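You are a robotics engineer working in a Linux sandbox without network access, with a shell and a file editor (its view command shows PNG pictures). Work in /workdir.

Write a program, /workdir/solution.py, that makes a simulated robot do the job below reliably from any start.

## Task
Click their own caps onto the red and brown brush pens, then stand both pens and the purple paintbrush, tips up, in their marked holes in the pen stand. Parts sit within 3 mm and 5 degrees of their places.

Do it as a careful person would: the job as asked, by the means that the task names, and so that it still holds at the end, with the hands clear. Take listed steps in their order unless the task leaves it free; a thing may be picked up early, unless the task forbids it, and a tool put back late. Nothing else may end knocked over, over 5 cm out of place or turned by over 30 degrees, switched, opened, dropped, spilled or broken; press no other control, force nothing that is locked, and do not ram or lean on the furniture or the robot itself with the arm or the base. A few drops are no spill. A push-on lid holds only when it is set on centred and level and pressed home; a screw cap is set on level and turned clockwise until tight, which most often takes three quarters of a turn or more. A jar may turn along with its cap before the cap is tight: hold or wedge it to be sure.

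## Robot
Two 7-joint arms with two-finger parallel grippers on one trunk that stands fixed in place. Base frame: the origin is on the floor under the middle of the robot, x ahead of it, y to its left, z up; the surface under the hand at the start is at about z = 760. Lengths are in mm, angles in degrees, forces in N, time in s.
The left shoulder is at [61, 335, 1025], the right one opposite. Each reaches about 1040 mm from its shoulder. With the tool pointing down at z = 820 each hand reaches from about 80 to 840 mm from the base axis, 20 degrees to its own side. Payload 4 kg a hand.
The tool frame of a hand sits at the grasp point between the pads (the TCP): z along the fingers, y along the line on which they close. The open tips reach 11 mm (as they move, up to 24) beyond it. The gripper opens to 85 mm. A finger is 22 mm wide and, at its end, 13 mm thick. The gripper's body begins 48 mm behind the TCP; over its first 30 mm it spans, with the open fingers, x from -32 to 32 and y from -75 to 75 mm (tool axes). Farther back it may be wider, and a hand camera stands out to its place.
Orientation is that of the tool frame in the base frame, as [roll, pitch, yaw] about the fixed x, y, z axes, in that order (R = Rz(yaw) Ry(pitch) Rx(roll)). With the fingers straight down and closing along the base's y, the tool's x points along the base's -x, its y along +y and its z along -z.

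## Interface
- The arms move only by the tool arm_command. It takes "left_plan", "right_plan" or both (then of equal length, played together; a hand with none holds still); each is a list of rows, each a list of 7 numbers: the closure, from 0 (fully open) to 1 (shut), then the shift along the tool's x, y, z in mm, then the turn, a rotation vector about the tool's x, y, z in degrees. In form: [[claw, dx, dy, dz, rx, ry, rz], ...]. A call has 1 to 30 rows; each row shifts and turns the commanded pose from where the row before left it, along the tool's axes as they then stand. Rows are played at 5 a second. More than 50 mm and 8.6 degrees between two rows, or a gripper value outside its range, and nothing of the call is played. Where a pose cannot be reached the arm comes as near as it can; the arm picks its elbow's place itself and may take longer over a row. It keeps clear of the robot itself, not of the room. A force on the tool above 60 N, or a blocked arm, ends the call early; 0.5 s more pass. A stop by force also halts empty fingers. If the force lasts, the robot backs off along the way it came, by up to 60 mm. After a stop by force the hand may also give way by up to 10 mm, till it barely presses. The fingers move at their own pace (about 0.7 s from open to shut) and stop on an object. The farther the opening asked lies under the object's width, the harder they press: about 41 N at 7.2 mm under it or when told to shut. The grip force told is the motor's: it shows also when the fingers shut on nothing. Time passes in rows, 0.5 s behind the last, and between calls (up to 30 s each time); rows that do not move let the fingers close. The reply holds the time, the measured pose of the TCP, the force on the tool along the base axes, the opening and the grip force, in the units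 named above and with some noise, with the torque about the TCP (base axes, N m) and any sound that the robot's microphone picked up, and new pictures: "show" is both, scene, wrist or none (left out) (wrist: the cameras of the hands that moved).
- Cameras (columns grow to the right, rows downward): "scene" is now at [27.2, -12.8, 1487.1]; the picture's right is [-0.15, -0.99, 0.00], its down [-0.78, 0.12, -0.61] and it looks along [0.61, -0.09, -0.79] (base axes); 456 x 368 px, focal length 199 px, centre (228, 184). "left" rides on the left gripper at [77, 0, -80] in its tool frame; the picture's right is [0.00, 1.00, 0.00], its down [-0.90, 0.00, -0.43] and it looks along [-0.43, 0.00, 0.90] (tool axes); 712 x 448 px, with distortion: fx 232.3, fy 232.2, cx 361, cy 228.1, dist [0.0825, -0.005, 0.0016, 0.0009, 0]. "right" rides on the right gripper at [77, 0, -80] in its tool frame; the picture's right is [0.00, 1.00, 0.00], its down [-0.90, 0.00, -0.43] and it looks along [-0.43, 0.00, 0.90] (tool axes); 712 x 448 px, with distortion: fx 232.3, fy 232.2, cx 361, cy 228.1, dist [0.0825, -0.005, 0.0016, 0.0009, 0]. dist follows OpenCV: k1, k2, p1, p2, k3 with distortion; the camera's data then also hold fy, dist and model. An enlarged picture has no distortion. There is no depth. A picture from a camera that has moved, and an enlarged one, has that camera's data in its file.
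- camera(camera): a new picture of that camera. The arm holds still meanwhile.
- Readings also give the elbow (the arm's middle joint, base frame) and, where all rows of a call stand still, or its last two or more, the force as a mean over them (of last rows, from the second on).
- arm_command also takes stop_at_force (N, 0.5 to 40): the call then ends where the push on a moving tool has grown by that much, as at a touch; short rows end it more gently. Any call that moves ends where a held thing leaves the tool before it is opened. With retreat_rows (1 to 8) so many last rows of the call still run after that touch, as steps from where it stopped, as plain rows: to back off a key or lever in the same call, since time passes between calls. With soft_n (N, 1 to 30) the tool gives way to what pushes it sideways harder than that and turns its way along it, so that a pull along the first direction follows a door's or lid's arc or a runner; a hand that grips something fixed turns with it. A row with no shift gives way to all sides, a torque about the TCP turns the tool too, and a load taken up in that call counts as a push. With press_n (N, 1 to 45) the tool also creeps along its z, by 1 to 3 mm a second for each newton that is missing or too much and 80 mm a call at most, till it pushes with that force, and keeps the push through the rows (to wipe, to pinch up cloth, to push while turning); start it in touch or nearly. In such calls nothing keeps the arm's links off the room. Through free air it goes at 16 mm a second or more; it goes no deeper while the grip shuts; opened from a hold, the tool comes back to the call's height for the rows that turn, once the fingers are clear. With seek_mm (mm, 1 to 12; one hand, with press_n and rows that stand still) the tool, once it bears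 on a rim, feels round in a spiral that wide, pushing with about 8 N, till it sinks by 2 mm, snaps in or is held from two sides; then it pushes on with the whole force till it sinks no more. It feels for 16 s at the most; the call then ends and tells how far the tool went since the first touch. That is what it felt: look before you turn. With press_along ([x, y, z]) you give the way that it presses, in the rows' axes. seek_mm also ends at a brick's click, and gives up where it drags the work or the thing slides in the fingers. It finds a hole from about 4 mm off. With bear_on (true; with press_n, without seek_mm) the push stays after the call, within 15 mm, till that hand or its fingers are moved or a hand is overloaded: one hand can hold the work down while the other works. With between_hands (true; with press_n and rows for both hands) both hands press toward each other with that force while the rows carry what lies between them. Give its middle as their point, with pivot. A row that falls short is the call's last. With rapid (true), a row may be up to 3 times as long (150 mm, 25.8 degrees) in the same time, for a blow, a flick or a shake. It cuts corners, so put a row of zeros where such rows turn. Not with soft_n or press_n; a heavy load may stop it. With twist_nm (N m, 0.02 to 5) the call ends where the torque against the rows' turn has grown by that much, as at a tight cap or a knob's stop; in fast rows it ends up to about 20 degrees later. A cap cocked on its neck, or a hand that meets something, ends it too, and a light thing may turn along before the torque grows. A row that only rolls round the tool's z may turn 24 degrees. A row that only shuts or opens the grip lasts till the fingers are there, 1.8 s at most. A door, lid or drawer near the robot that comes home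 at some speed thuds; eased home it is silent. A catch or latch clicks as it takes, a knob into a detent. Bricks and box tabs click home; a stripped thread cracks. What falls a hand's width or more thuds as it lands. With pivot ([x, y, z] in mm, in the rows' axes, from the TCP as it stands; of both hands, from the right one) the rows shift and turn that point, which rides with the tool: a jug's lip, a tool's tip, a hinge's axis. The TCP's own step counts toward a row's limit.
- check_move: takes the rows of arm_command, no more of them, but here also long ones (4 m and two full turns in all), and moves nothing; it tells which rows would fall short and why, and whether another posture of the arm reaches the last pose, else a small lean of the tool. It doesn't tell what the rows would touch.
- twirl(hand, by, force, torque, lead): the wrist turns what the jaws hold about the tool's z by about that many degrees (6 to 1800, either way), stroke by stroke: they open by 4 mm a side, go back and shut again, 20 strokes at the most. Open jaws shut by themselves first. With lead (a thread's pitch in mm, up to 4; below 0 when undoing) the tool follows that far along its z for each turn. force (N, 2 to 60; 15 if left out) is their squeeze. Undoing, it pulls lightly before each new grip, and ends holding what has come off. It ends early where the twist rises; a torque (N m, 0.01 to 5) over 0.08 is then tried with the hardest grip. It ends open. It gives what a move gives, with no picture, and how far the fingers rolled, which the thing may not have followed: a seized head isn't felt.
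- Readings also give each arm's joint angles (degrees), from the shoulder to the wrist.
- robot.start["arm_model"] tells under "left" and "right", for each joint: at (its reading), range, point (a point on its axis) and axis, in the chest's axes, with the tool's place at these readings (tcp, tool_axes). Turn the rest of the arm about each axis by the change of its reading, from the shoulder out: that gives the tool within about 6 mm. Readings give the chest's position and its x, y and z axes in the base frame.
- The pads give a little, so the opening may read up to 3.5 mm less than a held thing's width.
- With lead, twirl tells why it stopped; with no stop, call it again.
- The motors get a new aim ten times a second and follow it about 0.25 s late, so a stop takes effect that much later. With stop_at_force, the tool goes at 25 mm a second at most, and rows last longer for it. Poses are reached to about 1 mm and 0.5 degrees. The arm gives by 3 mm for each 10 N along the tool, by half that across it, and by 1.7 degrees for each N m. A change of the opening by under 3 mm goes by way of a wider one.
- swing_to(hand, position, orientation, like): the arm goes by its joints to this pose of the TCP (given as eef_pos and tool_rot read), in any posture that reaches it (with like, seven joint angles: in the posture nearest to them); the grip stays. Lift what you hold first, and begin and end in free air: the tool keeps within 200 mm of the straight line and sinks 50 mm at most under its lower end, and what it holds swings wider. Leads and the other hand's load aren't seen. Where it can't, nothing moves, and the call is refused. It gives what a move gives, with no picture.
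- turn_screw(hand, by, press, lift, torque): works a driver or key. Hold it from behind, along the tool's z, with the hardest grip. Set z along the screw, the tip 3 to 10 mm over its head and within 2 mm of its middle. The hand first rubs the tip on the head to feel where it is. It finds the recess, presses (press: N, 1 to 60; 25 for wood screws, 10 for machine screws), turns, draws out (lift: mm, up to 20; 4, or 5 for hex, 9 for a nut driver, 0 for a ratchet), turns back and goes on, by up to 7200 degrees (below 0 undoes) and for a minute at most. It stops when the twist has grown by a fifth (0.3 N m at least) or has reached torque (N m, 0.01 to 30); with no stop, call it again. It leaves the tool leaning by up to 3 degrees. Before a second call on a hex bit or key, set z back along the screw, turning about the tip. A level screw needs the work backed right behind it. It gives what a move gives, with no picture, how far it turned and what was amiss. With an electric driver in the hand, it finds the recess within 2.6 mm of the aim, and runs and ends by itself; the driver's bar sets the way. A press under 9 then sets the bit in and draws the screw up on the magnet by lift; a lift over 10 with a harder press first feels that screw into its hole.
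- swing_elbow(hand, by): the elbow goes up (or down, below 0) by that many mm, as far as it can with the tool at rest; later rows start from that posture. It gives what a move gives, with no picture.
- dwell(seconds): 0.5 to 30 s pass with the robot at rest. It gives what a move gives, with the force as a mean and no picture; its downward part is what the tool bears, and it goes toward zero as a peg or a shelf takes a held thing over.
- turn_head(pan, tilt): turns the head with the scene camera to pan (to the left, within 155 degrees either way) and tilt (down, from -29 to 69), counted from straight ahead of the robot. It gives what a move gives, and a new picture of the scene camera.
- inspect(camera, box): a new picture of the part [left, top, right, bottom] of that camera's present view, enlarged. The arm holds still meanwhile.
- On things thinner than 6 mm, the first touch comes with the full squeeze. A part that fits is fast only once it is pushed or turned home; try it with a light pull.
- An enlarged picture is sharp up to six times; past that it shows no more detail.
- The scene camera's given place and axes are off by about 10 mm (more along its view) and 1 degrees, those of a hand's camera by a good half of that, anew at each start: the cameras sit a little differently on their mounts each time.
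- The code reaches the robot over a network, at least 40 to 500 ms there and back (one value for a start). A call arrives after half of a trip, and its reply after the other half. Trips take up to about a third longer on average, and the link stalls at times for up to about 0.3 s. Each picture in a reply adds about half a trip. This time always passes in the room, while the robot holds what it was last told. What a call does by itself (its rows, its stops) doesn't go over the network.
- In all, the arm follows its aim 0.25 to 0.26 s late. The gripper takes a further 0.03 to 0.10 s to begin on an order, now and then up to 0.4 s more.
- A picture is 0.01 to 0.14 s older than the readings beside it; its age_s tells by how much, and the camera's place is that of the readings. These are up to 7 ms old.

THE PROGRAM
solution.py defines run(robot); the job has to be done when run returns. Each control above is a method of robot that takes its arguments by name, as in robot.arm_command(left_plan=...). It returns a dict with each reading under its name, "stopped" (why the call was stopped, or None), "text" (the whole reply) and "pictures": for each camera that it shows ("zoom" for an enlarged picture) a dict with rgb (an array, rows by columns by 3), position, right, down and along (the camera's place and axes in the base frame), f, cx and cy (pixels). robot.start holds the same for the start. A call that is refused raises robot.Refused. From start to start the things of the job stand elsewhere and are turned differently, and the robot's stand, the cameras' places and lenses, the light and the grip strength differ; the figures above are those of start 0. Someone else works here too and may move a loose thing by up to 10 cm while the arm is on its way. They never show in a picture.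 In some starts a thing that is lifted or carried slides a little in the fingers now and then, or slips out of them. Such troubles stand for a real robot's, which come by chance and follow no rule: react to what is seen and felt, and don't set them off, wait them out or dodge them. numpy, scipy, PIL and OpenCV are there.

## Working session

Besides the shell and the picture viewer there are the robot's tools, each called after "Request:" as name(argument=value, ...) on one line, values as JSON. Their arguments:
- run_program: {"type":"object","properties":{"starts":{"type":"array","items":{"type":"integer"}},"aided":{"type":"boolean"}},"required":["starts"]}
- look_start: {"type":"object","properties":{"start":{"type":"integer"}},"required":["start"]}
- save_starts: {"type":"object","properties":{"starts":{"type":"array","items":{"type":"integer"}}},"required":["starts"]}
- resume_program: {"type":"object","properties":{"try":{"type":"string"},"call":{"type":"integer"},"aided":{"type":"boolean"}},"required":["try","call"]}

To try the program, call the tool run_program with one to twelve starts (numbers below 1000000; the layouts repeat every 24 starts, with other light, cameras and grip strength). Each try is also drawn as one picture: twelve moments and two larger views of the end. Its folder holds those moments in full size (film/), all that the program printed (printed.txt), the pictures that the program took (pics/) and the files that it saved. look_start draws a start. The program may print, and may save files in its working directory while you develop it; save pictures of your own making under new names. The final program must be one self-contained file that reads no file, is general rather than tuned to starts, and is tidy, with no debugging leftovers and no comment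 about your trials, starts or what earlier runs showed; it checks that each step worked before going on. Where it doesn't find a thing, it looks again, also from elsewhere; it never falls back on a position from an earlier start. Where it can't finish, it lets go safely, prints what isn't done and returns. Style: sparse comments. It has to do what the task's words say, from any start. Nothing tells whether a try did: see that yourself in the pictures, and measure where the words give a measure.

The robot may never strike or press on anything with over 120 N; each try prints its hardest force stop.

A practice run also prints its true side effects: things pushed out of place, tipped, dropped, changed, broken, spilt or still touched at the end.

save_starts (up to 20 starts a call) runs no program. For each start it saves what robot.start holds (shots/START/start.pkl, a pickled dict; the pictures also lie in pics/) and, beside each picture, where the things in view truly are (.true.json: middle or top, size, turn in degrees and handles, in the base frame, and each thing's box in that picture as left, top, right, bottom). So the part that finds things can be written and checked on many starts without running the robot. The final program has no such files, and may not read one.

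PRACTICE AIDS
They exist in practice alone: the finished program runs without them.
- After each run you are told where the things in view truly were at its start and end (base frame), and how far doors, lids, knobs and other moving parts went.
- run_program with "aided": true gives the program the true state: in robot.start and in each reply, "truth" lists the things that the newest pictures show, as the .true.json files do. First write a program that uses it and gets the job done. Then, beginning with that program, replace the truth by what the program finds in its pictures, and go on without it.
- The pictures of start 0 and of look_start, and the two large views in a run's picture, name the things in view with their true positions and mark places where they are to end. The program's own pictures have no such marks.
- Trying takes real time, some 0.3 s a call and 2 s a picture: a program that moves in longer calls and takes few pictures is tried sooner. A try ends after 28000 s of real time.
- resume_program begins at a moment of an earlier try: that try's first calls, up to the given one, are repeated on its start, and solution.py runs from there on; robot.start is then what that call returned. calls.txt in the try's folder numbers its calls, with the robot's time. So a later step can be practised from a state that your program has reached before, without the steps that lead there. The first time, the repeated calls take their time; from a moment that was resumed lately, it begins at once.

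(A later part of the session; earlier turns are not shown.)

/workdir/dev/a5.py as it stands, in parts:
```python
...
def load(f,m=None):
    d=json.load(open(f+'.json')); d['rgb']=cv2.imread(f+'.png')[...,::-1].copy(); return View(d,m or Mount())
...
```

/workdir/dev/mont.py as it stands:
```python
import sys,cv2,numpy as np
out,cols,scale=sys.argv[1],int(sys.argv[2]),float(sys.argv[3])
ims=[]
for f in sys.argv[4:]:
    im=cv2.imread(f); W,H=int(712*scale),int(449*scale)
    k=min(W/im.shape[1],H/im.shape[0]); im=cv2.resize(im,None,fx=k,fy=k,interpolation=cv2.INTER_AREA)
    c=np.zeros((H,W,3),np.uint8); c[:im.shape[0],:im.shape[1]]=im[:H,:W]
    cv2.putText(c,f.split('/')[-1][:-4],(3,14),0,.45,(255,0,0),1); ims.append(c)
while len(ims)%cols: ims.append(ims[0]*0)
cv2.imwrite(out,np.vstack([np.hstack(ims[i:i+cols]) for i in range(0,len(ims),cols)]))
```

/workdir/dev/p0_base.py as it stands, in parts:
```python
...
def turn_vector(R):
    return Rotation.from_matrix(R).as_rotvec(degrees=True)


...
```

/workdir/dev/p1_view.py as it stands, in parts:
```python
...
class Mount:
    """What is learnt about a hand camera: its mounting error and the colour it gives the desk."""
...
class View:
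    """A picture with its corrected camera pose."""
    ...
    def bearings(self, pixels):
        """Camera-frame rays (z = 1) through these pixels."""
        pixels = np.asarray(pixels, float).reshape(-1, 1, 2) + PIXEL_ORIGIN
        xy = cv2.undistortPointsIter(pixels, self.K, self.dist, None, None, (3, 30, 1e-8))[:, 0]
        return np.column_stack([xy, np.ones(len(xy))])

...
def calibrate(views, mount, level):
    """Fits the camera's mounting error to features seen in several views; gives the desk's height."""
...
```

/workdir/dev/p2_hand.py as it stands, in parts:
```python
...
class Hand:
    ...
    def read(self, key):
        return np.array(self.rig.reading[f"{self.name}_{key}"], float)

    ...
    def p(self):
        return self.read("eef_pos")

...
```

View /workdir/start0/pics/000_left.png

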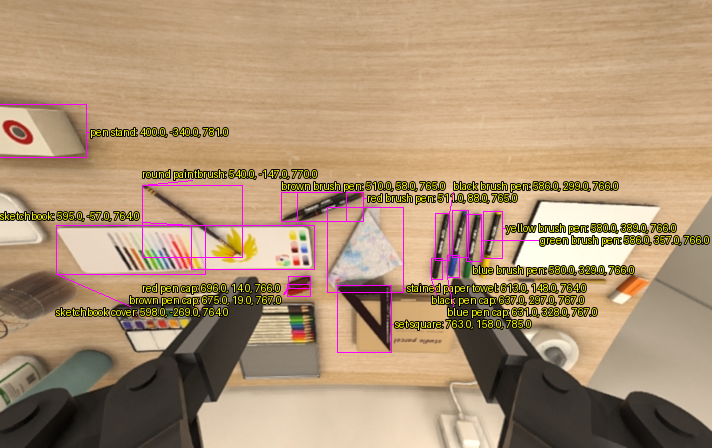

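```bash
cd /workdir && ls runs/009_start0 runs/009_start0/pics && python3 -c "
import pickle
T,log=pickle.load(open('runs/009_start0/log.pkl','rb'))
for k,v in T.items(): print(k,{a:b for a,b in v.items() if a not in('name','box')})
for t,h,r in log: print(t,h,list(r['pictures'].keys()), [ (p['rgb'].shape,round(p['f'])) for p in r['pictures'].values()])
"; cat tab.py; python3 tab.py
```

```text
runs/009_start0:
calls.txt
film
film.png
log.pkl
pics
printed.txt
solution.py

runs/009_start0/pics:
000_left.json
000_left.png
000_right.json
000_right.png
000_scene.json
000_scene.png
004_right.json
004_right.png
006_right.json
006_right.png
009_right.json
009_right.png
011_right.json
011_right.png
013_right.json
013_right.png
016_right.json
016_right.png
018_right.json
018_right.png
021_zoom.json
021_zoom.png
023_zoom.json
023_zoom.png
024_right.json
024_right.png
028_left.json
028_left.png
031_left.json
031_left.png
033_left.json
033_left.png
036_left.json
036_left.png
038_left.json
038_left.png
041_left.json
041_left.png
043_left.json
043_left.png
046_zoom.json
046_zoom.png
048_zoom.json
048_zoom.png
049_left.json
049_left.png
052_zoom.json
052_zoom.png
054_zoom.json
054_zoom.png
057_zoom.json
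057_zoom.png
060_zoom.json
060_zoom.png
063_zoom.json
063_zoom.png
red brush pen {'centre': [511.0, 88.0, 765.0], 'size': [11.0, 11.0, 131.0], 'yaw': -156.0, 'tilt': 90, 'foot_top_z': [759.0, 772.0]}
brown brush pen {'centre': [510.0, 58.0, 765.0], 'size': [11.0, 11.0, 131.0], 'yaw': -156.0, 'tilt': 90, 'foot_top_z': [759.0, 772.0]}
round paintbrush {'centre': [540.0, -147.0, 770.0], 'size': [8.0, 8.0, 187.0], 'yaw': -70.0, 'tilt': 85, 'foot_top_z': [758.0, 782.0]}
red pen cap {'centre': [696.0, 14.0, 766.0], 'size': [15.0, 13.0, 46.0], 'yaw': 18.0, 'tilt': 90, 'foot_top_z': [758.0, 775.0]}
brown pen cap {'centre': [675.0, 19.0, 767.0], 'size': [15.0, 13.0, 46.0], 'yaw': 21.0, 'tilt': 90, 'foot_top_z': [757.0, 777.0]}
pen stand {'centre': [400.0, -340.0, 781.0], 'size': [132.0, 56.0, 42.0], 'yaw': -90.0, 'tilt': 0, 'foot_top_z': [760.0, 802.0]}
stained paper towel {'centre': [613.0, 148.0, 764.0], 'corners': [[712.0, 108.0, 763.0], [631.0, 232.0, 764.0], [509.0, 179.0, 763.0], [661.0, 77.0, 765.0]], 'top_z': 775.0}
sketchbook cover {'centre': [598.0, -269.0, 764.0], 'handles': [[598.0, -371.0, 764.0]], 'moves': 'turns', 'axis': [-1.0, -0.01, 0.0], 'pivot': [596.0, -163.0, 768.0], 'now': -0.0, 'shut_open': [180.0, 0.0]}
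black brush pen {'centre': [586.0, 299.0, 766.0], 'size': [11.0, 11.0, 131.0], 'yaw': -94.0, 'tilt': 89, 'foot_top_z': [758.0, 773.0]}
blue brush pen {'centre': [580.0, 329.0, 766.0], 'size': [11.0, 11.0, 131.0], 'yaw': -94.0, 'tilt': 89, 'foot_top_z': [758.0, 773.0]}
sketchbook {'centre': [595.0, -57.0, 764.0], 'size': [210.0, 92.0, 8.0], 'yaw': -89.0, 'tilt': 0, 'foot_top_z': [760.0, 767.0]}
black pen cap {'centre': [637.0, 297.0, 767.0], 'size': [15.0, 13.0, 46.0], 'yaw': -94.0, 'tilt': 89, 'foot_top_z': [758.0, 776.0]}
green brush pen {'centre': [586.0, 357.0, 766.0], 'size': [11.0, 11.0, 131.0], 'yaw': -91.0, 'tilt': 89, 'foot_top_z': [758.0, 773.0]}
blue pen cap {'centre': [631.0, 328.0, 767.0], 'size': [15.0, 13.0, 46.0], 'yaw': -94.0, 'tilt': 89, 'foot_top_z': [758.0, 776.0]}
set square {'centre': [763.0, 158.0, 785.0], 'size': [108.0, 186.0, 2.0], 'yaw': -87.0, 'tilt': 0, 'foot_top_z': [783.0, 786.0]}
yellow brush pen {'centre': [580.0, 389.0, 766.0], 'size': [11.0, 11.0, 131.0], 'yaw': -92.0, 'tilt': 89, 'foot_top_z': [758.0, 773.0]}
cal right ['right'] [((448, 712, 3), 232)]
cal right ['right'] [((448, 712, 3), 232)]
cal right ['right'] [((448, 712, 3), 232)]
cal right ['right'] [((448, 712, 3), 232)]
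cal right ['right'] [((448, 712, 3), 232)]
cal right ['right'] [((448, 712, 3), 232)]
cal right ['right'] [((448, 712, 3), 232)]
tile right ['zoom'] [((449, 712, 3), 474)]
tile right ['zoom'] [((449, 712, 3), 474)]
full right ['right'] [((448, 712, 3), 232)]
cal left ['left'] [((448, 712, 3), 232)]
cal left ['left'] [((448, 712, 3), 232)]
cal left ['left'] [((448, 712, 3), 232)]
cal left ['left'] [((448, 712, 3), 232)]
cal left ['left'] [((448, 712, 3), 232)]
cal left ['left'] [((448, 712, 3), 232)]
cal left ['left'] [((448, 712, 3), 232)]
tile left ['zoom'] [((449, 712, 3), 474)]
tile left ['zoom'] [((449, 712, 3), 474)]
full left ['left'] [((448, 712, 3), 232)]
tile left ['zoom'] [((449, 712, 3), 474)]
tile left ['zoom'] [((449, 712, 3), 474)]
red brush pen left ['zoom'] [((449, 712, 3), 443)]
round paintbrush left ['zoom'] [((449, 712, 3), 443)]
red pen cap left ['zoom'] [((449, 712, 3), 443)]
import json,pickle,glob
names=set()
for s in range(24):
    T={}
    for c in ['scene','left','right']:
        for t in json.load(open(f'shots/{s}/pics/000_{c}.true.json'))['things']:
            T[t['name']]=t; names.add(t['name'])
    d=pickle.load(open(f'shots/{s}/start.pkl','rb'))
    print('---',s,d['left_eef_pos'],d['right_eef_pos'],d['head pan, tilt'], d['left_tool_rot'],d['right_tool_rot'], d['chest position'])
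    for n in T:
        if ('pen' in n and not any(k in n for k in ['black','blue','green','yellow'])) or 'brush' in n and 'pen' not in n or n=='sketchbook':
            t=T[n]; print('   ',n,t['centre'],t.get('yaw'),t.get('tilt'),t.get('size'))
print(names)
--- 0 [436.9, 143.0, 1086.7] [413.8, -200.7, 1090.5] [-8.8, 52.2] [-180.0, 0.0, -180.0] [179.9, 0.1, -180.0] [-0.0, -0.2, 1024.8]
    red brush pen [511.0, 88.0, 765.0] -156.0 90 [11.0, 11.0, 131.0]
    brown brush pen [510.0, 58.0, 765.0] -156.0 90 [11.0, 11.0, 131.0]
    round paintbrush [540.0, -147.0, 770.0] -70.0 85 [8.0, 8.0, 187.0]
    red pen cap [696.0, 14.0, 766.0] 18.0 90 [15.0, 13.0, 46.0]
    brown pen cap [675.0, 19.0, 767.0] 21.0 90 [15.0, 13.0, 46.0]
    pen stand [400.0, -340.0, 781.0] -90.0 0 [132.0, 56.0, 42.0]
    sketchbook [595.0, -57.0, 764.0] -89.0 0 [210.0, 92.0, 8.0]
--- 1 [475.4, 263.5, 1041.9] [508.3, -192.2, 1037.8] [1.6, 40.5] [-180.0, 0.0, 180.0] [-180.0, 0.0, 180.0] [0.0, -0.1, 1024.8]
    red brush pen [561.0, 187.0, 765.0] -156.0 90 [11.0, 11.0, 131.0]
    brown brush pen [562.0, 134.0, 765.0] -154.0 90 [11.0, 11.0, 131.0]
    round paintbrush [590.0, -45.0, 770.0] -70.0 85 [8.0, 8.0, 187.0]
    red pen cap [746.0, 114.0, 766.0] 17.0 90 [15.0, 13.0, 46.0]
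    brown pen cap [727.0, 100.0, 767.0] 23.0 90 [15.0, 13.0, 46.0]
    pen stand [450.0, -240.0, 781.0] -90.0 0 [132.0, 56.0, 42.0]
--- 2 [421.7, 183.7, 1118.6] [480.2, -255.1, 1042.8] [-7.1, 51.9] [180.0, 0.0, -180.0] [180.0, 0.0, 180.0] [-0.1, 0.0, 1024.8]
    red brush pen [511.0, 137.0, 765.0] -156.0 90 [11.0, 11.0, 131.0]
    brown brush pen [506.0, 111.0, 765.0] -157.0 90 [11.0, 11.0, 131.0]
    round paintbrush [544.0, -73.0, 770.0] -67.0 85 [8.0, 8.0, 187.0]
    red pen cap [696.0, 64.0, 766.0] 17.0 90 [15.0, 13.0, 46.0]
    brown pen cap [669.0, 70.0, 767.0] 21.0 90 [15.0, 13.0, 46.0]
    pen stand [400.0, -290.0, 781.0] -90.0 0 [132.0, 56.0, 42.0]
--- 3 [493.9, 226.5, 1011.8] [404.3, -218.9, 1090.7] [-0.1, 53.0] [-180.0, 0.0, 180.0] [180.0, 0.0, 180.0] [-0.1, 0.0, 1024.6]
    red brush pen [511.0, 137.0, 765.0] -156.0 90 [11.0, 11.0, 131.0]
    brown brush pen [512.0, 84.0, 765.0] -153.0 90 [11.0, 11.0, 131.0]
    round paintbrush [545.0, -67.0, 770.0] -69.0 85 [8.0, 8.0, 187.0]
    red pen cap [696.0, 64.0, 766.0] 17.0 90 [15.0, 13.0, 46.0]
    brown pen cap [677.0, 54.0, 767.0] 25.0 90 [15.0, 13.0, 46.0]
    pen stand [400.0, -290.0, 781.0] -90.0 0 [132.0, 56.0, 42.0]
    sketchbook [599.0, 22.0, 764.0] -89.0 0 [210.0, 92.0, 8.0]
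--- 4 [408.9, 210.1, 1080.9] [502.7, -206.2, 1055.8] [4.4, 53.5] [179.9, 0.1, 180.0] [180.0, 0.0, 180.0] [-0.0, -0.0, 1024.9]
    red brush pen [511.0, 187.0, 765.0] -156.0 90 [11.0, 11.0, 131.0]
    brown brush pen [503.0, 140.0, 765.0] -149.0 90 [11.0, 11.0, 131.0]
    round paintbrush [544.0, -23.0, 770.0] -67.0 85 [8.0, 8.0, 187.0]
    red pen cap [696.0, 114.0, 766.0] 17.0 90 [15.0, 13.0, 46.0]
    brown pen cap [671.0, 123.0, 767.0] 29.0 90 [15.0, 13.0, 46.0]
    pen stand [400.0, -240.0, 781.0] -90.0 0 [132.0, 56.0, 42.0]
--- 5 [433.0, 154.6, 1058.0] [421.2, -184.5, 1082.4] [1.0, 45.0] [-180.0, 0.0, 180.0] [180.0, 0.0, -180.0] [0.0, -0.0, 1024.7]
    red brush pen [561.0, 137.0, 765.0] -156.0 90 [11.0, 11.0, 131.0]
    brown brush pen [556.0, 96.0, 765.0] -156.0 90 [11.0, 11.0, 131.0]
    round paintbrush [594.0, -73.0, 770.0] -67.0 85 [8.0, 8.0, 187.0]
    red pen cap [746.0, 64.0, 766.0] 17.0 90 [15.0, 13.0, 46.0]
    brown pen cap [720.0, 57.0, 767.0] 21.0 90 [15.0, 13.0, 46.0]
    pen stand [450.0, -290.0, 781.0] -90.0 0 [132.0, 56.0, 42.0]
    sketchbook [645.0, 18.0, 764.0] -87.0 0 [210.0, 92.0, 8.0]
--- 6 [455.2, 431.1, 1084.8] [375.6, -21.0, 1105.5] [3.5, 52.4] [180.0, 0.0, 180.0] [180.0, 0.0, 180.0] [0.2, -0.0, 1024.7]
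    red brush pen [511.0, 287.0, 765.0] -156.0 90 [11.0, 11.0, 131.0]
    brown brush pen [512.0, 234.0, 765.0] -153.0 90 [11.0, 11.0, 131.0]
    round paintbrush [540.0, 80.0, 770.0] -71.0 85 [8.0, 8.0, 187.0]
    red pen cap [696.0, 214.0, 766.0] 17.0 90 [15.0, 13.0, 46.0]
    brown pen cap [677.0, 204.0, 767.0] 25.0 90 [15.0, 13.0, 46.0]
    pen stand [400.0, -140.0, 781.0] -90.0 0 [132.0, 56.0, 42.0]
--- 7 [433.4, 153.7, 1050.1] [453.3, -300.2, 1049.2] [-5.3, 44.5] [-180.0, 0.0, -180.0] [-180.0, 0.0, 179.9] [-0.1, 0.1, 1024.8]
    red brush pen [511.0, 87.0, 765.0] -156.0 90 [11.0, 11.0, 131.0]
    brown brush pen [509.0, 36.0, 765.0] -153.0 90 [11.0, 11.0, 131.0]
    round paintbrush [544.0, -123.0, 770.0] -67.0 85 [8.0, 8.0, 187.0]
    red pen cap [696.0, 14.0, 766.0] 17.0 90 [15.0, 13.0, 46.0]
    brown pen cap [674.0, 5.0, 767.0] 24.0 90 [15.0, 13.0, 46.0]
    pen stand [400.0, -340.0, 781.0] -90.0 0 [132.0, 56.0, 42.0]
    sketchbook [595.0, -32.0, 764.0] -87.0 0 [210.0, 92.0, 8.0]
--- 8 [447.9, 307.4, 1111.5] [372.9, -46.5, 1102.7] [13.4, 53.7] [179.9, 0.0, -180.0] [179.9, 0.0, 179.9] [-0.2, 0.1, 1024.6]
    red brush pen [511.0, 287.0, 765.0] -156.0 90 [11.0, 11.0, 131.0]
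    brown brush pen [512.0, 234.0, 765.0] -153.0 90 [11.0, 11.0, 131.0]
    round paintbrush [544.0, 77.0, 770.0] -67.0 85 [8.0, 8.0, 187.0]
    red pen cap [696.0, 214.0, 766.0] 17.0 90 [15.0, 13.0, 46.0]
    brown pen cap [677.0, 204.0, 767.0] 25.0 90 [15.0, 13.0, 46.0]
    pen stand [400.0, -140.0, 781.0] -90.0 0 [132.0, 56.0, 42.0]
    sketchbook [595.0, 168.0, 764.0] -87.0 0 [210.0, 92.0, 8.0]
--- 9 [440.5, 318.7, 1091.7] [435.2, -147.9, 1089.4] [0.9, 61.1] [180.0, 0.1, 180.0] [-180.0, 0.0, 180.0] [0.1, -0.1, 1025.1]
    red brush pen [511.0, 238.0, 765.0] -156.0 90 [11.0, 11.0, 131.0]
    brown brush pen [511.0, 184.0, 765.0] -153.0 90 [11.0, 11.0, 131.0]
    round paintbrush [544.0, 27.0, 770.0] -67.0 85 [8.0, 8.0, 187.0]
    red pen cap [696.0, 164.0, 766.0] 18.0 90 [15.0, 13.0, 46.0]
    brown pen cap [677.0, 155.0, 767.0] 25.0 90 [15.0, 13.0, 46.0]
    pen stand [400.0, -190.0, 781.0] -90.0 0 [132.0, 56.0, 42.0]
    sketchbook [595.0, 119.0, 764.0] -87.0 0 [210.0, 92.0, 8.0]
--- 10 [428.4, 167.1, 1109.2] [429.1, -166.1, 1102.4] [1.2, 58.9] [180.0, 0.0, -180.0] [180.0, 0.0, -180.0] [-0.1, -0.2, 1024.9]
    red brush pen [561.0, 138.0, 765.0] -156.0 90 [11.0, 11.0, 131.0]
    brown brush pen [561.0, 84.0, 765.0] -153.0 90 [11.0, 11.0, 131.0]
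    round paintbrush [594.0, -73.0, 770.0] -67.0 85 [8.0, 8.0, 187.0]
    red pen cap [746.0, 64.0, 766.0] 18.0 90 [15.0, 13.0, 46.0]
    brown pen cap [727.0, 55.0, 767.0] 25.0 90 [15.0, 13.0, 46.0]
    pen stand [450.0, -290.0, 781.0] -90.0 0 [132.0, 56.0, 42.0]
    sketchbook [645.0, 19.0, 764.0] -87.0 0 [210.0, 92.0, 8.0]
--- 11 [425.7, 173.7, 1075.3] [440.2, -133.1, 1050.2] [-1.6, 52.5] [-180.0, 0.0, -180.0] [180.0, 0.0, 180.0] [-0.1, 0.2, 1024.8]
    red brush pen [511.0, 187.0, 765.0] -156.0 90 [11.0, 11.0, 131.0]
    brown brush pen [512.0, 134.0, 765.0] -153.0 90 [11.0, 11.0, 131.0]
    round paintbrush [544.0, -23.0, 770.0] -67.0 85 [8.0, 8.0, 187.0]
    red pen cap [696.0, 114.0, 766.0] 17.0 90 [15.0, 13.0, 46.0]
    brown pen cap [677.0, 104.0, 767.0] 25.0 90 [15.0, 13.0, 46.0]
    pen stand [400.0, -240.0, 781.0] -90.0 0 [132.0, 56.0, 42.0]
    sketchbook [595.0, 68.0, 764.0] -87.0 0 [210.0, 92.0, 8.0]
    ochre ink pencil [703.0, -27.0, 764.0] 3.0 90 [8.0, 8.0, 175.0]
--- 12 [431.4, 159.7, 1095.6] [435.9, -145.9, 1065.4] [-4.2, 51.9] [-179.9, 0.1, -180.0] [180.0, 0.0, 180.0] [0.1, -0.1, 1024.9]
    red brush pen [511.0, 137.0, 765.0] -156.0 90 [11.0, 11.0, 131.0]
    brown brush pen [512.0, 84.0, 765.0] -153.0 90 [11.0, 11.0, 131.0]
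    round paintbrush [544.0, -73.0, 770.0] -67.0 85 [8.0, 8.0, 187.0]
    red pen cap [696.0, 64.0, 766.0] 17.0 90 [15.0, 13.0, 46.0]
    brown pen cap [677.0, 54.0, 767.0] 25.0 90 [15.0, 13.0, 46.0]
    pen stand [400.0, -290.0, 781.0] -90.0 0 [132.0, 56.0, 42.0]
    sketchbook [595.0, 18.0, 764.0] -87.0 0 [210.0, 92.0, 8.0]
    ochre ink pencil [703.0, -77.0, 764.0] 3.0 90 [8.0, 8.0, 175.0]
--- 13 [441.2, 129.8, 1075.4] [485.2, -245.6, 1077.1] [-13.9, 53.6] [180.0, 0.0, 180.0] [180.0, 0.1, -180.0] [-0.0, 0.1, 1024.8]
    red brush pen [511.0, 87.0, 765.0] -156.0 90 [11.0, 11.0, 131.0]
    brown brush pen [511.0, 34.0, 765.0] -153.0 90 [11.0, 11.0, 131.0]
    round paintbrush [544.0, -123.0, 770.0] -67.0 85 [8.0, 8.0, 187.0]
    red pen cap [696.0, 14.0, 766.0] 17.0 90 [15.0, 13.0, 46.0]
    brown pen cap [677.0, 4.0, 767.0] 25.0 90 [15.0, 13.0, 46.0]
    pen stand [400.0, -340.0, 781.0] -90.0 0 [132.0, 56.0, 42.0]
    sketchbook [595.0, -32.0, 764.0] -87.0 0 [210.0, 92.0, 8.0]
    ochre ink pencil [703.0, -127.0, 764.0] 3.0 90 [8.0, 8.0, 175.0]
--- 14 [489.7, 316.0, 1057.8] [454.7, -69.0, 1106.3] [13.3, 52.6] [-180.0, 0.0, -180.0] [-180.0, 0.0, -180.0] [-0.0, -0.1, 1024.6]
    red brush pen [511.0, 287.0, 765.0] -156.0 90 [11.0, 11.0, 131.0]
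    brown brush pen [512.0, 234.0, 765.0] -153.0 90 [11.0, 11.0, 131.0]
    round paintbrush [544.0, 77.0, 770.0] -67.0 85 [8.0, 8.0, 187.0]
    red pen cap [696.0, 214.0, 766.0] 17.0 90 [15.0, 13.0, 46.0]
    brown pen cap [677.0, 204.0, 767.0] 25.0 90 [15.0, 13.0, 46.0]
    pen stand [400.0, -140.0, 781.0] -90.0 0 [132.0, 56.0, 42.0]
    sketchbook [595.0, 168.0, 764.0] -87.0 0 [210.0, 92.0, 8.0]
--- 15 [456.9, 294.9, 1114.0] [372.7, -50.5, 1033.0] [2.2, 51.6] [180.0, 0.1, -180.0] [-180.0, 0.0, 180.0] [0.1, 0.1, 1024.6]
    red brush pen [511.0, 238.0, 765.0] -156.0 90 [11.0, 11.0, 131.0]
    brown brush pen [511.0, 184.0, 765.0] -153.0 90 [11.0, 11.0, 131.0]
    round paintbrush [544.0, 27.0, 770.0] -67.0 85 [8.0, 8.0, 187.0]
    red pen cap [696.0, 164.0, 766.0] 18.0 90 [15.0, 13.0, 46.0]
    brown pen cap [677.0, 155.0, 767.0] 25.0 90 [15.0, 13.0, 46.0]
    pen stand [400.0, -190.0, 781.0] -90.0 0 [132.0, 56.0, 42.0]
    sketchbook [595.0, 119.0, 764.0] -87.0 0 [210.0, 92.0, 8.0]
    ochre ink pencil [703.0, 23.0, 764.0] 3.0 90 [8.0, 8.0, 175.0]
--- 16 [432.7, 155.7, 1103.6] [487.0, -241.4, 1059.9] [-2.6, 38.6] [-180.0, 0.0, 180.0] [-180.0, 0.0, 179.9] [0.0, 0.1, 1024.6]
    red brush pen [561.0, 137.0, 765.0] -156.0 90 [11.0, 11.0, 131.0]
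    brown brush pen [562.0, 84.0, 765.0] -153.0 90 [11.0, 11.0, 131.0]
    round paintbrush [594.0, -73.0, 770.0] -67.0 85 [8.0, 8.0, 187.0]
    red pen cap [746.0, 64.0, 766.0] 17.0 90 [15.0, 13.0, 46.0]
    brown pen cap [727.0, 54.0, 767.0] 25.0 90 [15.0, 13.0, 46.0]
    pen stand [450.0, -290.0, 781.0] -90.0 0 [132.0, 56.0, 42.0]
    sketchbook [645.0, 18.0, 764.0] -87.0 0 [210.0, 92.0, 8.0]
--- 17 [467.9, 276.2, 1037.8] [447.4, -105.7, 1072.1] [-4.6, 52.5] [180.0, 0.0, -180.0] [-180.0, 0.0, 180.0] [0.0, 0.1, 1024.9]
    red brush pen [511.0, 187.0, 765.0] -156.0 90 [11.0, 11.0, 131.0]
    brown brush pen [512.0, 134.0, 765.0] -153.0 90 [11.0, 11.0, 131.0]
    round paintbrush [544.0, -23.0, 770.0] -67.0 85 [8.0, 8.0, 187.0]
    red pen cap [696.0, 114.0, 766.0] 17.0 90 [15.0, 13.0, 46.0]
    brown pen cap [677.0, 104.0, 767.0] 25.0 90 [15.0, 13.0, 46.0]
    pen stand [400.0, -240.0, 781.0] -90.0 0 [132.0, 56.0, 42.0]
    sketchbook [595.0, 68.0, 764.0] -87.0 0 [210.0, 92.0, 8.0]
--- 18 [432.7, 155.8, 1079.7] [476.2, -262.3, 1053.0] [-3.7, 51.8] [-180.0, 0.0, -180.0] [180.0, 0.0, 179.9] [0.0, -0.0, 1024.8]
    red brush pen [511.0, 137.0, 765.0] -156.0 90 [11.0, 11.0, 131.0]
    brown brush pen [512.0, 84.0, 765.0] -153.0 90 [11.0, 11.0, 131.0]
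    round paintbrush [544.0, -73.0, 770.0] -67.0 85 [8.0, 8.0, 187.0]
    red pen cap [696.0, 64.0, 766.0] 17.0 90 [15.0, 13.0, 46.0]
    brown pen cap [677.0, 54.0, 767.0] 25.0 90 [15.0, 13.0, 46.0]
    pen stand [400.0, -290.0, 781.0] -90.0 0 [132.0, 56.0, 42.0]
    sketchbook [595.0, 18.0, 764.0] -87.0 0 [210.0, 92.0, 8.0]
--- 19 [445.6, 112.9, 1107.0] [423.0, -180.5, 1118.6] [-8.3, 52.2] [-180.0, 0.0, 180.0] [180.0, 0.0, 180.0] [0.1, 0.1, 1024.6]
    red brush pen [511.0, 87.0, 765.0] -156.0 90 [11.0, 11.0, 131.0]
    brown brush pen [511.0, 34.0, 765.0] -153.0 90 [11.0, 11.0, 131.0]
    round paintbrush [544.0, -123.0, 770.0] -67.0 85 [8.0, 8.0, 187.0]
    red pen cap [696.0, 14.0, 766.0] 17.0 90 [15.0, 13.0, 46.0]
    brown pen cap [677.0, 4.0, 767.0] 25.0 90 [15.0, 13.0, 46.0]
    pen stand [400.0, -340.0, 781.0] -90.0 0 [132.0, 56.0, 42.0]
    sketchbook [595.0, -32.0, 764.0] -87.0 0 [210.0, 92.0, 8.0]
--- 20 [419.8, 187.2, 1101.4] [512.2, -181.4, 1045.6] [-1.8, 51.8] [-180.0, 0.0, 180.0] [180.0, 0.0, 180.0] [0.1, -0.2, 1024.8]
    red brush pen [511.0, 138.0, 765.0] -156.0 90 [11.0, 11.0, 131.0]
    brown brush pen [511.0, 84.0, 765.0] -153.0 90 [11.0, 11.0, 131.0]
    round paintbrush [544.0, -73.0, 770.0] -67.0 85 [8.0, 8.0, 187.0]
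    red pen cap [696.0, 64.0, 766.0] 18.0 90 [15.0, 13.0, 46.0]
    brown pen cap [677.0, 55.0, 767.0] 25.0 90 [15.0, 13.0, 46.0]
    pen stand [400.0, -290.0, 781.0] -90.0 0 [132.0, 56.0, 42.0]
    ochre ink pencil [703.0, -77.0, 764.0] 3.0 90 [8.0, 8.0, 175.0]
    sketchbook [595.0, 19.0, 764.0] -87.0 0 [210.0, 92.0, 8.0]
--- 21 [516.2, 169.7, 1016.8] [470.4, -272.0, 1063.2] [-13.2, 53.8] [180.0, 0.0, -180.0] [-180.0, 0.0, -180.0] [0.1, -0.0, 1024.9]
    red brush pen [511.0, 87.0, 765.0] -156.0 90 [11.0, 11.0, 131.0]
    brown brush pen [511.0, 34.0, 765.0] -153.0 90 [11.0, 11.0, 131.0]
    round paintbrush [544.0, -123.0, 770.0] -67.0 85 [8.0, 8.0, 187.0]
    red pen cap [696.0, 14.0, 766.0] 17.0 90 [15.0, 13.0, 46.0]
    brown pen cap [677.0, 4.0, 767.0] 25.0 90 [15.0, 13.0, 46.0]
    pen stand [400.0, -340.0, 781.0] -90.0 0 [132.0, 56.0, 42.0]
    sketchbook [595.0, -32.0, 764.0] -87.0 0 [210.0, 92.0, 8.0]
--- 22 [430.1, 163.0, 1070.0] [467.2, -277.8, 1044.9] [-6.3, 50.0] [-180.0, 0.0, 180.0] [180.0, 0.0, 179.9] [0.0, 0.0, 1024.7]
    red brush pen [511.0, 87.0, 765.0] -156.0 90 [11.0, 11.0, 131.0]
    brown brush pen [511.0, 34.0, 765.0] -153.0 90 [11.0, 11.0, 131.0]
    round paintbrush [544.0, -123.0, 770.0] -67.0 85 [8.0, 8.0, 187.0]
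    red pen cap [696.0, 14.0, 766.0] 17.0 90 [15.0, 13.0, 46.0]
    brown pen cap [677.0, 4.0, 767.0] 25.0 90 [15.0, 13.0, 46.0]
    pen stand [400.0, -340.0, 781.0] -90.0 0 [132.0, 56.0, 42.0]
--- 23 [431.6, 158.6, 1116.1] [411.5, -205.2, 1120.4] [-15.6, 63.3] [-180.0, 0.0, -180.0] [180.0, 0.0, 180.0] [-0.0, -0.1, 1024.8]
    red brush pen [511.0, 87.0, 765.0] -156.0 90 [11.0, 11.0, 131.0]
    brown brush pen [511.0, 34.0, 765.0] -153.0 90 [11.0, 11.0, 131.0]
    round paintbrush [544.0, -123.0, 770.0] -67.0 85 [8.0, 8.0, 187.0]
    red pen cap [696.0, 14.0, 766.0] 17.0 90 [15.0, 13.0, 46.0]
    brown pen cap [677.0, 4.0, 767.0] 25.0 90 [15.0, 13.0, 46.0]
    pen stand [400.0, -340.0, 781.0] -90.0 0 [132.0, 56.0, 42.0]
    sketchbook [595.0, -32.0, 764.0] -87.0 0 [210.0, 92.0, 8.0]
{'rinse jar', 'green brush pen', 'red brush pen', 'red pen cap', 'stained paper towel', 'sienna paint cake', 'blue brush pen', 'round paintbrush', 'sketchbook cover', 'mixing dish', 'grey paint cake', 'yellow pen cap', 'yellow brush pen', 'paint box', 'pen stand', 'ochre ink pencil', 'blue pen cap', 'emerald paint cake', 'sketchbook', 'set square', 'black brush pen', 'black pen cap', 'brown pen cap', 'green paint cake', 'sky paint cake', 'ochre paint cake', 'brown brush pen', 'green pen cap'}
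```

```bash
cd /workdir && cat > dev/b1.py <<'EOF'
import pickle,sys,time
exec(open('dev/p0_base.py').read()); exec(open('dev/p1_view.py').read())
np.set_printoptions(precision=2,suppress=True,linewidth=200)
S=[0,1,2,5,6,7,11,12,13,15,16,21]
out={}
for s in S:
    T,log=pickle.load(open(f'runs/009_start{s}/log.pkl','rb'))
    for h in ('left','right'):
        res=[]
        for PIXEL_ORIGIN in (0.0,0.5):
            m=Mount(); t0=time.time()
            vs=[View(r['pictures'][h],m) for t,hh,r in log if t=='cal' and hh==h]
            z,e,n=calibrate(vs,m,760)
            res.append(f'z {z:.2f} e {e:.3f} n {n} {m.shift} {turn_vector(m.twist)}')
        out[s,h]=(m.shift,m.twist,z)
        print(s,h[0],' | '.join(res),f'{time.time()-t0:.1f}s')
pickle.dump(out,open('dev/mounts.pkl','wb'))
EOF
python3 dev/b1.py
```

```text
0 l z 759.75 e 0.299 n 2638 [1.75 1.88 8.38] [ 0.36  0.24 -0.94] | z 759.75 e 0.295 n 2638 [1.47 1.65 8.58] [ 0.42  0.2  -0.88] 6.3s
0 r z 759.75 e 0.171 n 3474 [ 3.35 -0.52 -2.74] [ 0.27 -0.47 -0.37] | z 759.75 e 0.176 n 3474 [ 3.12 -0.91 -2.53] [ 0.3  -0.53 -0.32] 6.1s
1 l z 759.75 e 0.143 n 2149 [ 2.76  1.84 -2.73] [-0.15 -0.09 -0.43] | z 759.75 e 0.145 n 2150 [ 2.53  1.5  -2.68] [-0.12 -0.15 -0.34] 6.5s
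1 r z 759.75 e 0.175 n 2064 [ 0.3   2.12 -9.03] [-0.07 -0.37  0.29] | z 759.75 e 0.176 n 2065 [ 0.05  1.68 -9.14] [-0.04 -0.42  0.35] 5.0s
2 l z 760.00 e 0.157 n 2936 [ 4.87  2.28 -4.21] [-0.26  0.04 -0.05] | z 760.00 e 0.168 n 2935 [ 4.58  2.04 -3.86] [-0.21 -0.01  0.01] 8.2s
2 r z 759.75 e 0.155 n 3089 [-2.74 -1.01 -6.68] [0.34 0.33 0.04] | z 759.75 e 0.150 n 3085 [-2.97 -1.37 -6.42] [0.37 0.27 0.08] 6.1s
5 l z 760.25 e 0.209 n 2541 [-7.25  0.02  5.22] [-0.23 -0.27 -0.03] | z 760.25 e 0.218 n 2538 [-7.53 -0.36  5.38] [-0.2  -0.31  0.02] 5.1s
5 r z 759.75 e 0.181 n 2874 [-3.26 -4.11  4.49] [-0.5  -0.09 -0.01] | z 759.75 e 0.172 n 2869 [-3.52 -4.59  4.81] [-0.49 -0.14  0.04] 5.0s
6 l z 759.50 e 0.153 n 3410 [ 1.78 -3.86  7.07] [ 0.14  0.71 -0.18] | z 759.50 e 0.154 n 3406 [ 1.54 -4.21  7.05] [ 0.18  0.66 -0.12] 4.5s
6 r z 759.75 e 0.177 n 2045 [-0.5   8.24 -0.03] [-0.46  0.11  0.29] | z 759.75 e 0.173 n 2046 [-0.86  7.76 -0.  ] [-0.45  0.08  0.32] 4.0s
7 l z 759.75 e 0.209 n 2498 [ 0.28 -2.33 -9.22] [-0.26  0.13  0.24] | z 759.75 e 0.196 n 2495 [ 0.12 -2.67 -9.04] [-0.22  0.06  0.36] 3.7s
7 r z 758.75 e 0.184 n 3527 [-2.78  1.07 -0.09] [ 0.14  0.51 -0.16] | z 758.75 e 0.197 n 3526 [-3.02  0.67  0.15] [ 0.17  0.45 -0.12] 4.5s
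11 l z 760.00 e 0.141 n 2728 [ 3.75  3.22 -2.66] [0.25 0.48 0.07] | z 760.00 e 0.131 n 2729 [ 3.49  2.89 -2.36] [0.29 0.43 0.11] 3.0s
11 r z 759.50 e 0.155 n 2483 [-0.12 -2.35  8.05] [-0.07  0.09  0.6 ] | z 759.50 e 0.170 n 2480 [-0.36 -2.8   8.15] [-0.05  0.04  0.62] 2.7s
12 l z 760.00 e 0.162 n 2763 [ 1.34 -6.21 -4.58] [0.82 0.41 0.48] | z 760.00 e 0.169 n 2720 [ 1.03 -6.58 -4.41] [0.85 0.38 0.53] 2.9s
12 r z 759.25 e 0.162 n 2987 [-7.55 -0.52 -3.58] [ 0.25  0.34 -0.76] | z 759.25 e 0.169 n 2986 [-7.78 -0.86 -3.37] [ 0.29  0.28 -0.71] 3.0s
13 l z 759.50 e 0.171 n 2499 [ -4.41   0.53 -11.72] [-0.44 -0.76  0.13] | z 759.50 e 0.166 n 2498 [ -4.68   0.2  -11.59] [-0.4  -0.81  0.17] 3.1s
13 r z 759.25 e 0.155 n 3267 [ -0.58   3.66 -14.34] [-0.11  0.4  -0.4 ] | z 759.25 e 0.147 n 3267 [ -0.78   3.26 -14.07] [-0.08  0.34 -0.34] 3.1s
15 l z 760.00 e 0.139 n 2910 [  8.7    2.53 -13.08] [ 0.05 -0.39 -0.15] | z 760.00 e 0.143 n 2908 [  8.47   2.21 -13.08] [ 0.09 -0.45 -0.06] 2.9s
15 r z 759.75 e 0.166 n 2404 [-3.14 -0.12  0.89] [0.2  0.   0.17] | z 759.50 e 0.157 n 2401 [-3.44 -0.59  1.04] [ 0.21 -0.03  0.2 ] 2.8s
16 l z 760.00 e 0.171 n 2678 [ 1.93 -7.81  5.98] [ 0.59 -0.48  0.25] | z 760.00 e 0.188 n 2665 [ 1.76 -8.19  6.1 ] [ 0.62 -0.53  0.33] 3.1s
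16 r z 759.25 e 0.160 n 2804 [ 4.48 -3.68 -2.47] [-0.24 -0.07  0.17] | z 759.00 e 0.156 n 2802 [ 4.22 -4.2  -2.24] [-0.23 -0.12  0.21] 2.9s
21 l z 759.50 e 0.162 n 2826 [-1.88  1.7   4.57] [0.04 0.01 0.83] | z 759.50 e 0.161 n 2824 [-2.15  1.35  4.65] [ 0.07 -0.04  0.88] 3.1s
21 r z 759.75 e 0.191 n 2246 [5.76 5.63 5.7 ] [0.13 0.05 0.28] | z 759.75 e 0.197 n 2246 [5.53 5.16 5.87] [0.14 0.   0.34] 1.9s
```

```bash
cd /workdir && python3 dev/mont.py m.png 3 0.75 runs/009_start0/pics/0{57,60,63}_zoom.png runs/009_start5/pics/0{57,60,63}_zoom.png runs/009_start13/pics/0{57,60,63}_zoom.png 2>&1 | tail -1; cat runs/009_start0/pics/057_zoom.json | tr -d ' \n'; cat runs/009_start0/pics/049_left.json | tr -d ' \n'
```

```text
AttributeError: 'NoneType' object has no attribute 'shape'
{"position":[542.6,18.6,930.3],"right":[-0.9143,-0.4051,0.0038],"down":[-0.3641,0.8256,0.4312],"along":[-0.1779,0.3928,-0.9023],"f":443.4,"cx":356.4,"cy":239.4,"age_s":0.094}{"position":[492.8,300.3,1048.9],"right":[0.0018,1.0,0.0027],"down":[0.9034,-0.0028,0.4289],"along":[0.4289,0.0016,-0.9034],"f":232.3,"cx":361.0,"cy":228.1,"fy":232.2,"dist":[0.0825,-0.005,0.0016,0.0009,0],"model":"radial","age_s":0.094}
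```

```bash
cd /workdir && cat > dev/b2.py <<'EOF'
import pickle,sys,time
exec(open('dev/p0_base.py').read()); exec(open('dev/p1_view.py').read())
np.set_printoptions(precision=2,suppress=True,linewidth=200)
S=[0,1,2,5,6,7]
PIXEL_ORIGIN=0.5
sift = cv2.SIFT_create(2000, contrastThreshold=0.015, enable_precise_upscale=True)
for s in S:
    T,log=pickle.load(open(f'runs/009_start{s}/log.pkl','rb'))
    for i,(t,h,r) in enumerate(log):
        if t=='full':
            m=Mount(); a=View(r['pictures'][h],m); b=View(log[i-1][2]['pictures']['zoom'],m)
            F=[sift.detectAndCompute(cv2.cvtColor(v.rgb,cv2.COLOR_RGB2GRAY),None) for v in (a,b)]
            M=[x for x,y in cv2.BFMatcher().knnMatch(F[0][1],F[1][1],k=2) if x.distance<.7*y.distance]
            pa=np.array([F[0][0][x.queryIdx].pt for x in M]); pb=np.array([F[1][0][x.trainIdx].pt for x in M])
            d=(a.bearings(pa)-b.bearings(pb))[:,:2]*232
            x=b.bearings(pb)[:,:2]
            ok=abs(d).max(1)<1.5
            A=np.column_stack([np.ones(ok.sum()),x[ok]])
            print(s,h,ok.sum(),np.linalg.lstsq(A,d[ok],rcond=None)[0].T.ravel(), a.told_p-b.told_p, turn_vector(a.told_R.T@b.told_R))
EOF
python3 dev/b2.py; for s in 0 5 13; do ls runs/009_start$s/pics/*zoom.png | tail -3; done > /tmp/l; python3 dev/mont.py m.png 3 0.75 $(cat /tmp/l)
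```

```text
0 right 190 [ 0.22 -0.12 -0.25  0.05 -0.2  -0.07] [-0.2 -0.1  0. ] [ 0.01  0.   -0.01]
0 left 213 [-0.15 -0.03 -0.04  0.06  0.19  0.17] [-0.1  0.1  0. ] [ 0.01 -0.    0.01]
1 right 169 [ 0.34  0.03 -0.46 -0.16  0.04 -0.05] [ 0.  -0.5  0.1] [0.06 0.04 0.02]
1 left 178 [-0.26  0.12  0.44 -0.07  0.1   0.39] [-0.1  0.3 -0.2] [ 0.02 -0.02  0.01]
2 right 203 [ 0.08 -0.05 -0.13  0.05  0.01  0.13] [ 0.1  0.  -0.1] [ 0.05  0.02 -0.02]
2 left 231 [-0.04  0.09  0.05 -0.03  0.02 -0.02] [-0.1  0.1  0. ] [ 0.06 -0.02  0.01]
5 right 173 [ 0.25 -0.17 -0.32 -0.25 -0.11 -0.1 ] [-0.3 -0.1  0.1] [ 0.05  0.01 -0.01]
5 left 219 [-0.14 -0.06  0.24  0.08  0.09  0.08] [0.1 0.  0.1] [ 0.06 -0.02  0.01]
6 right 131 [-0.01 -0.03  0.18  0.08 -0.06 -0.24] [-0.1 -0.1  0.2] [ 0.01 -0.   -0.01]
6 left 277 [ 0.04 -0.18  0.09  0.1  -0.04 -0.21] [-0.1  0.   0.1] [ 0.02  0.   -0.01]
7 right 214 [ 0.1  -0.07 -0.07  0.14 -0.11  0.03] [-0.1  0.   0. ] [0.02 0.01 0.  ]
7 left 180 [-0.07 -0.03  0.26  0.07  0.06  0.05] [-0.1  0.2  0. ] [ 0.06 -0.02  0.01]
```

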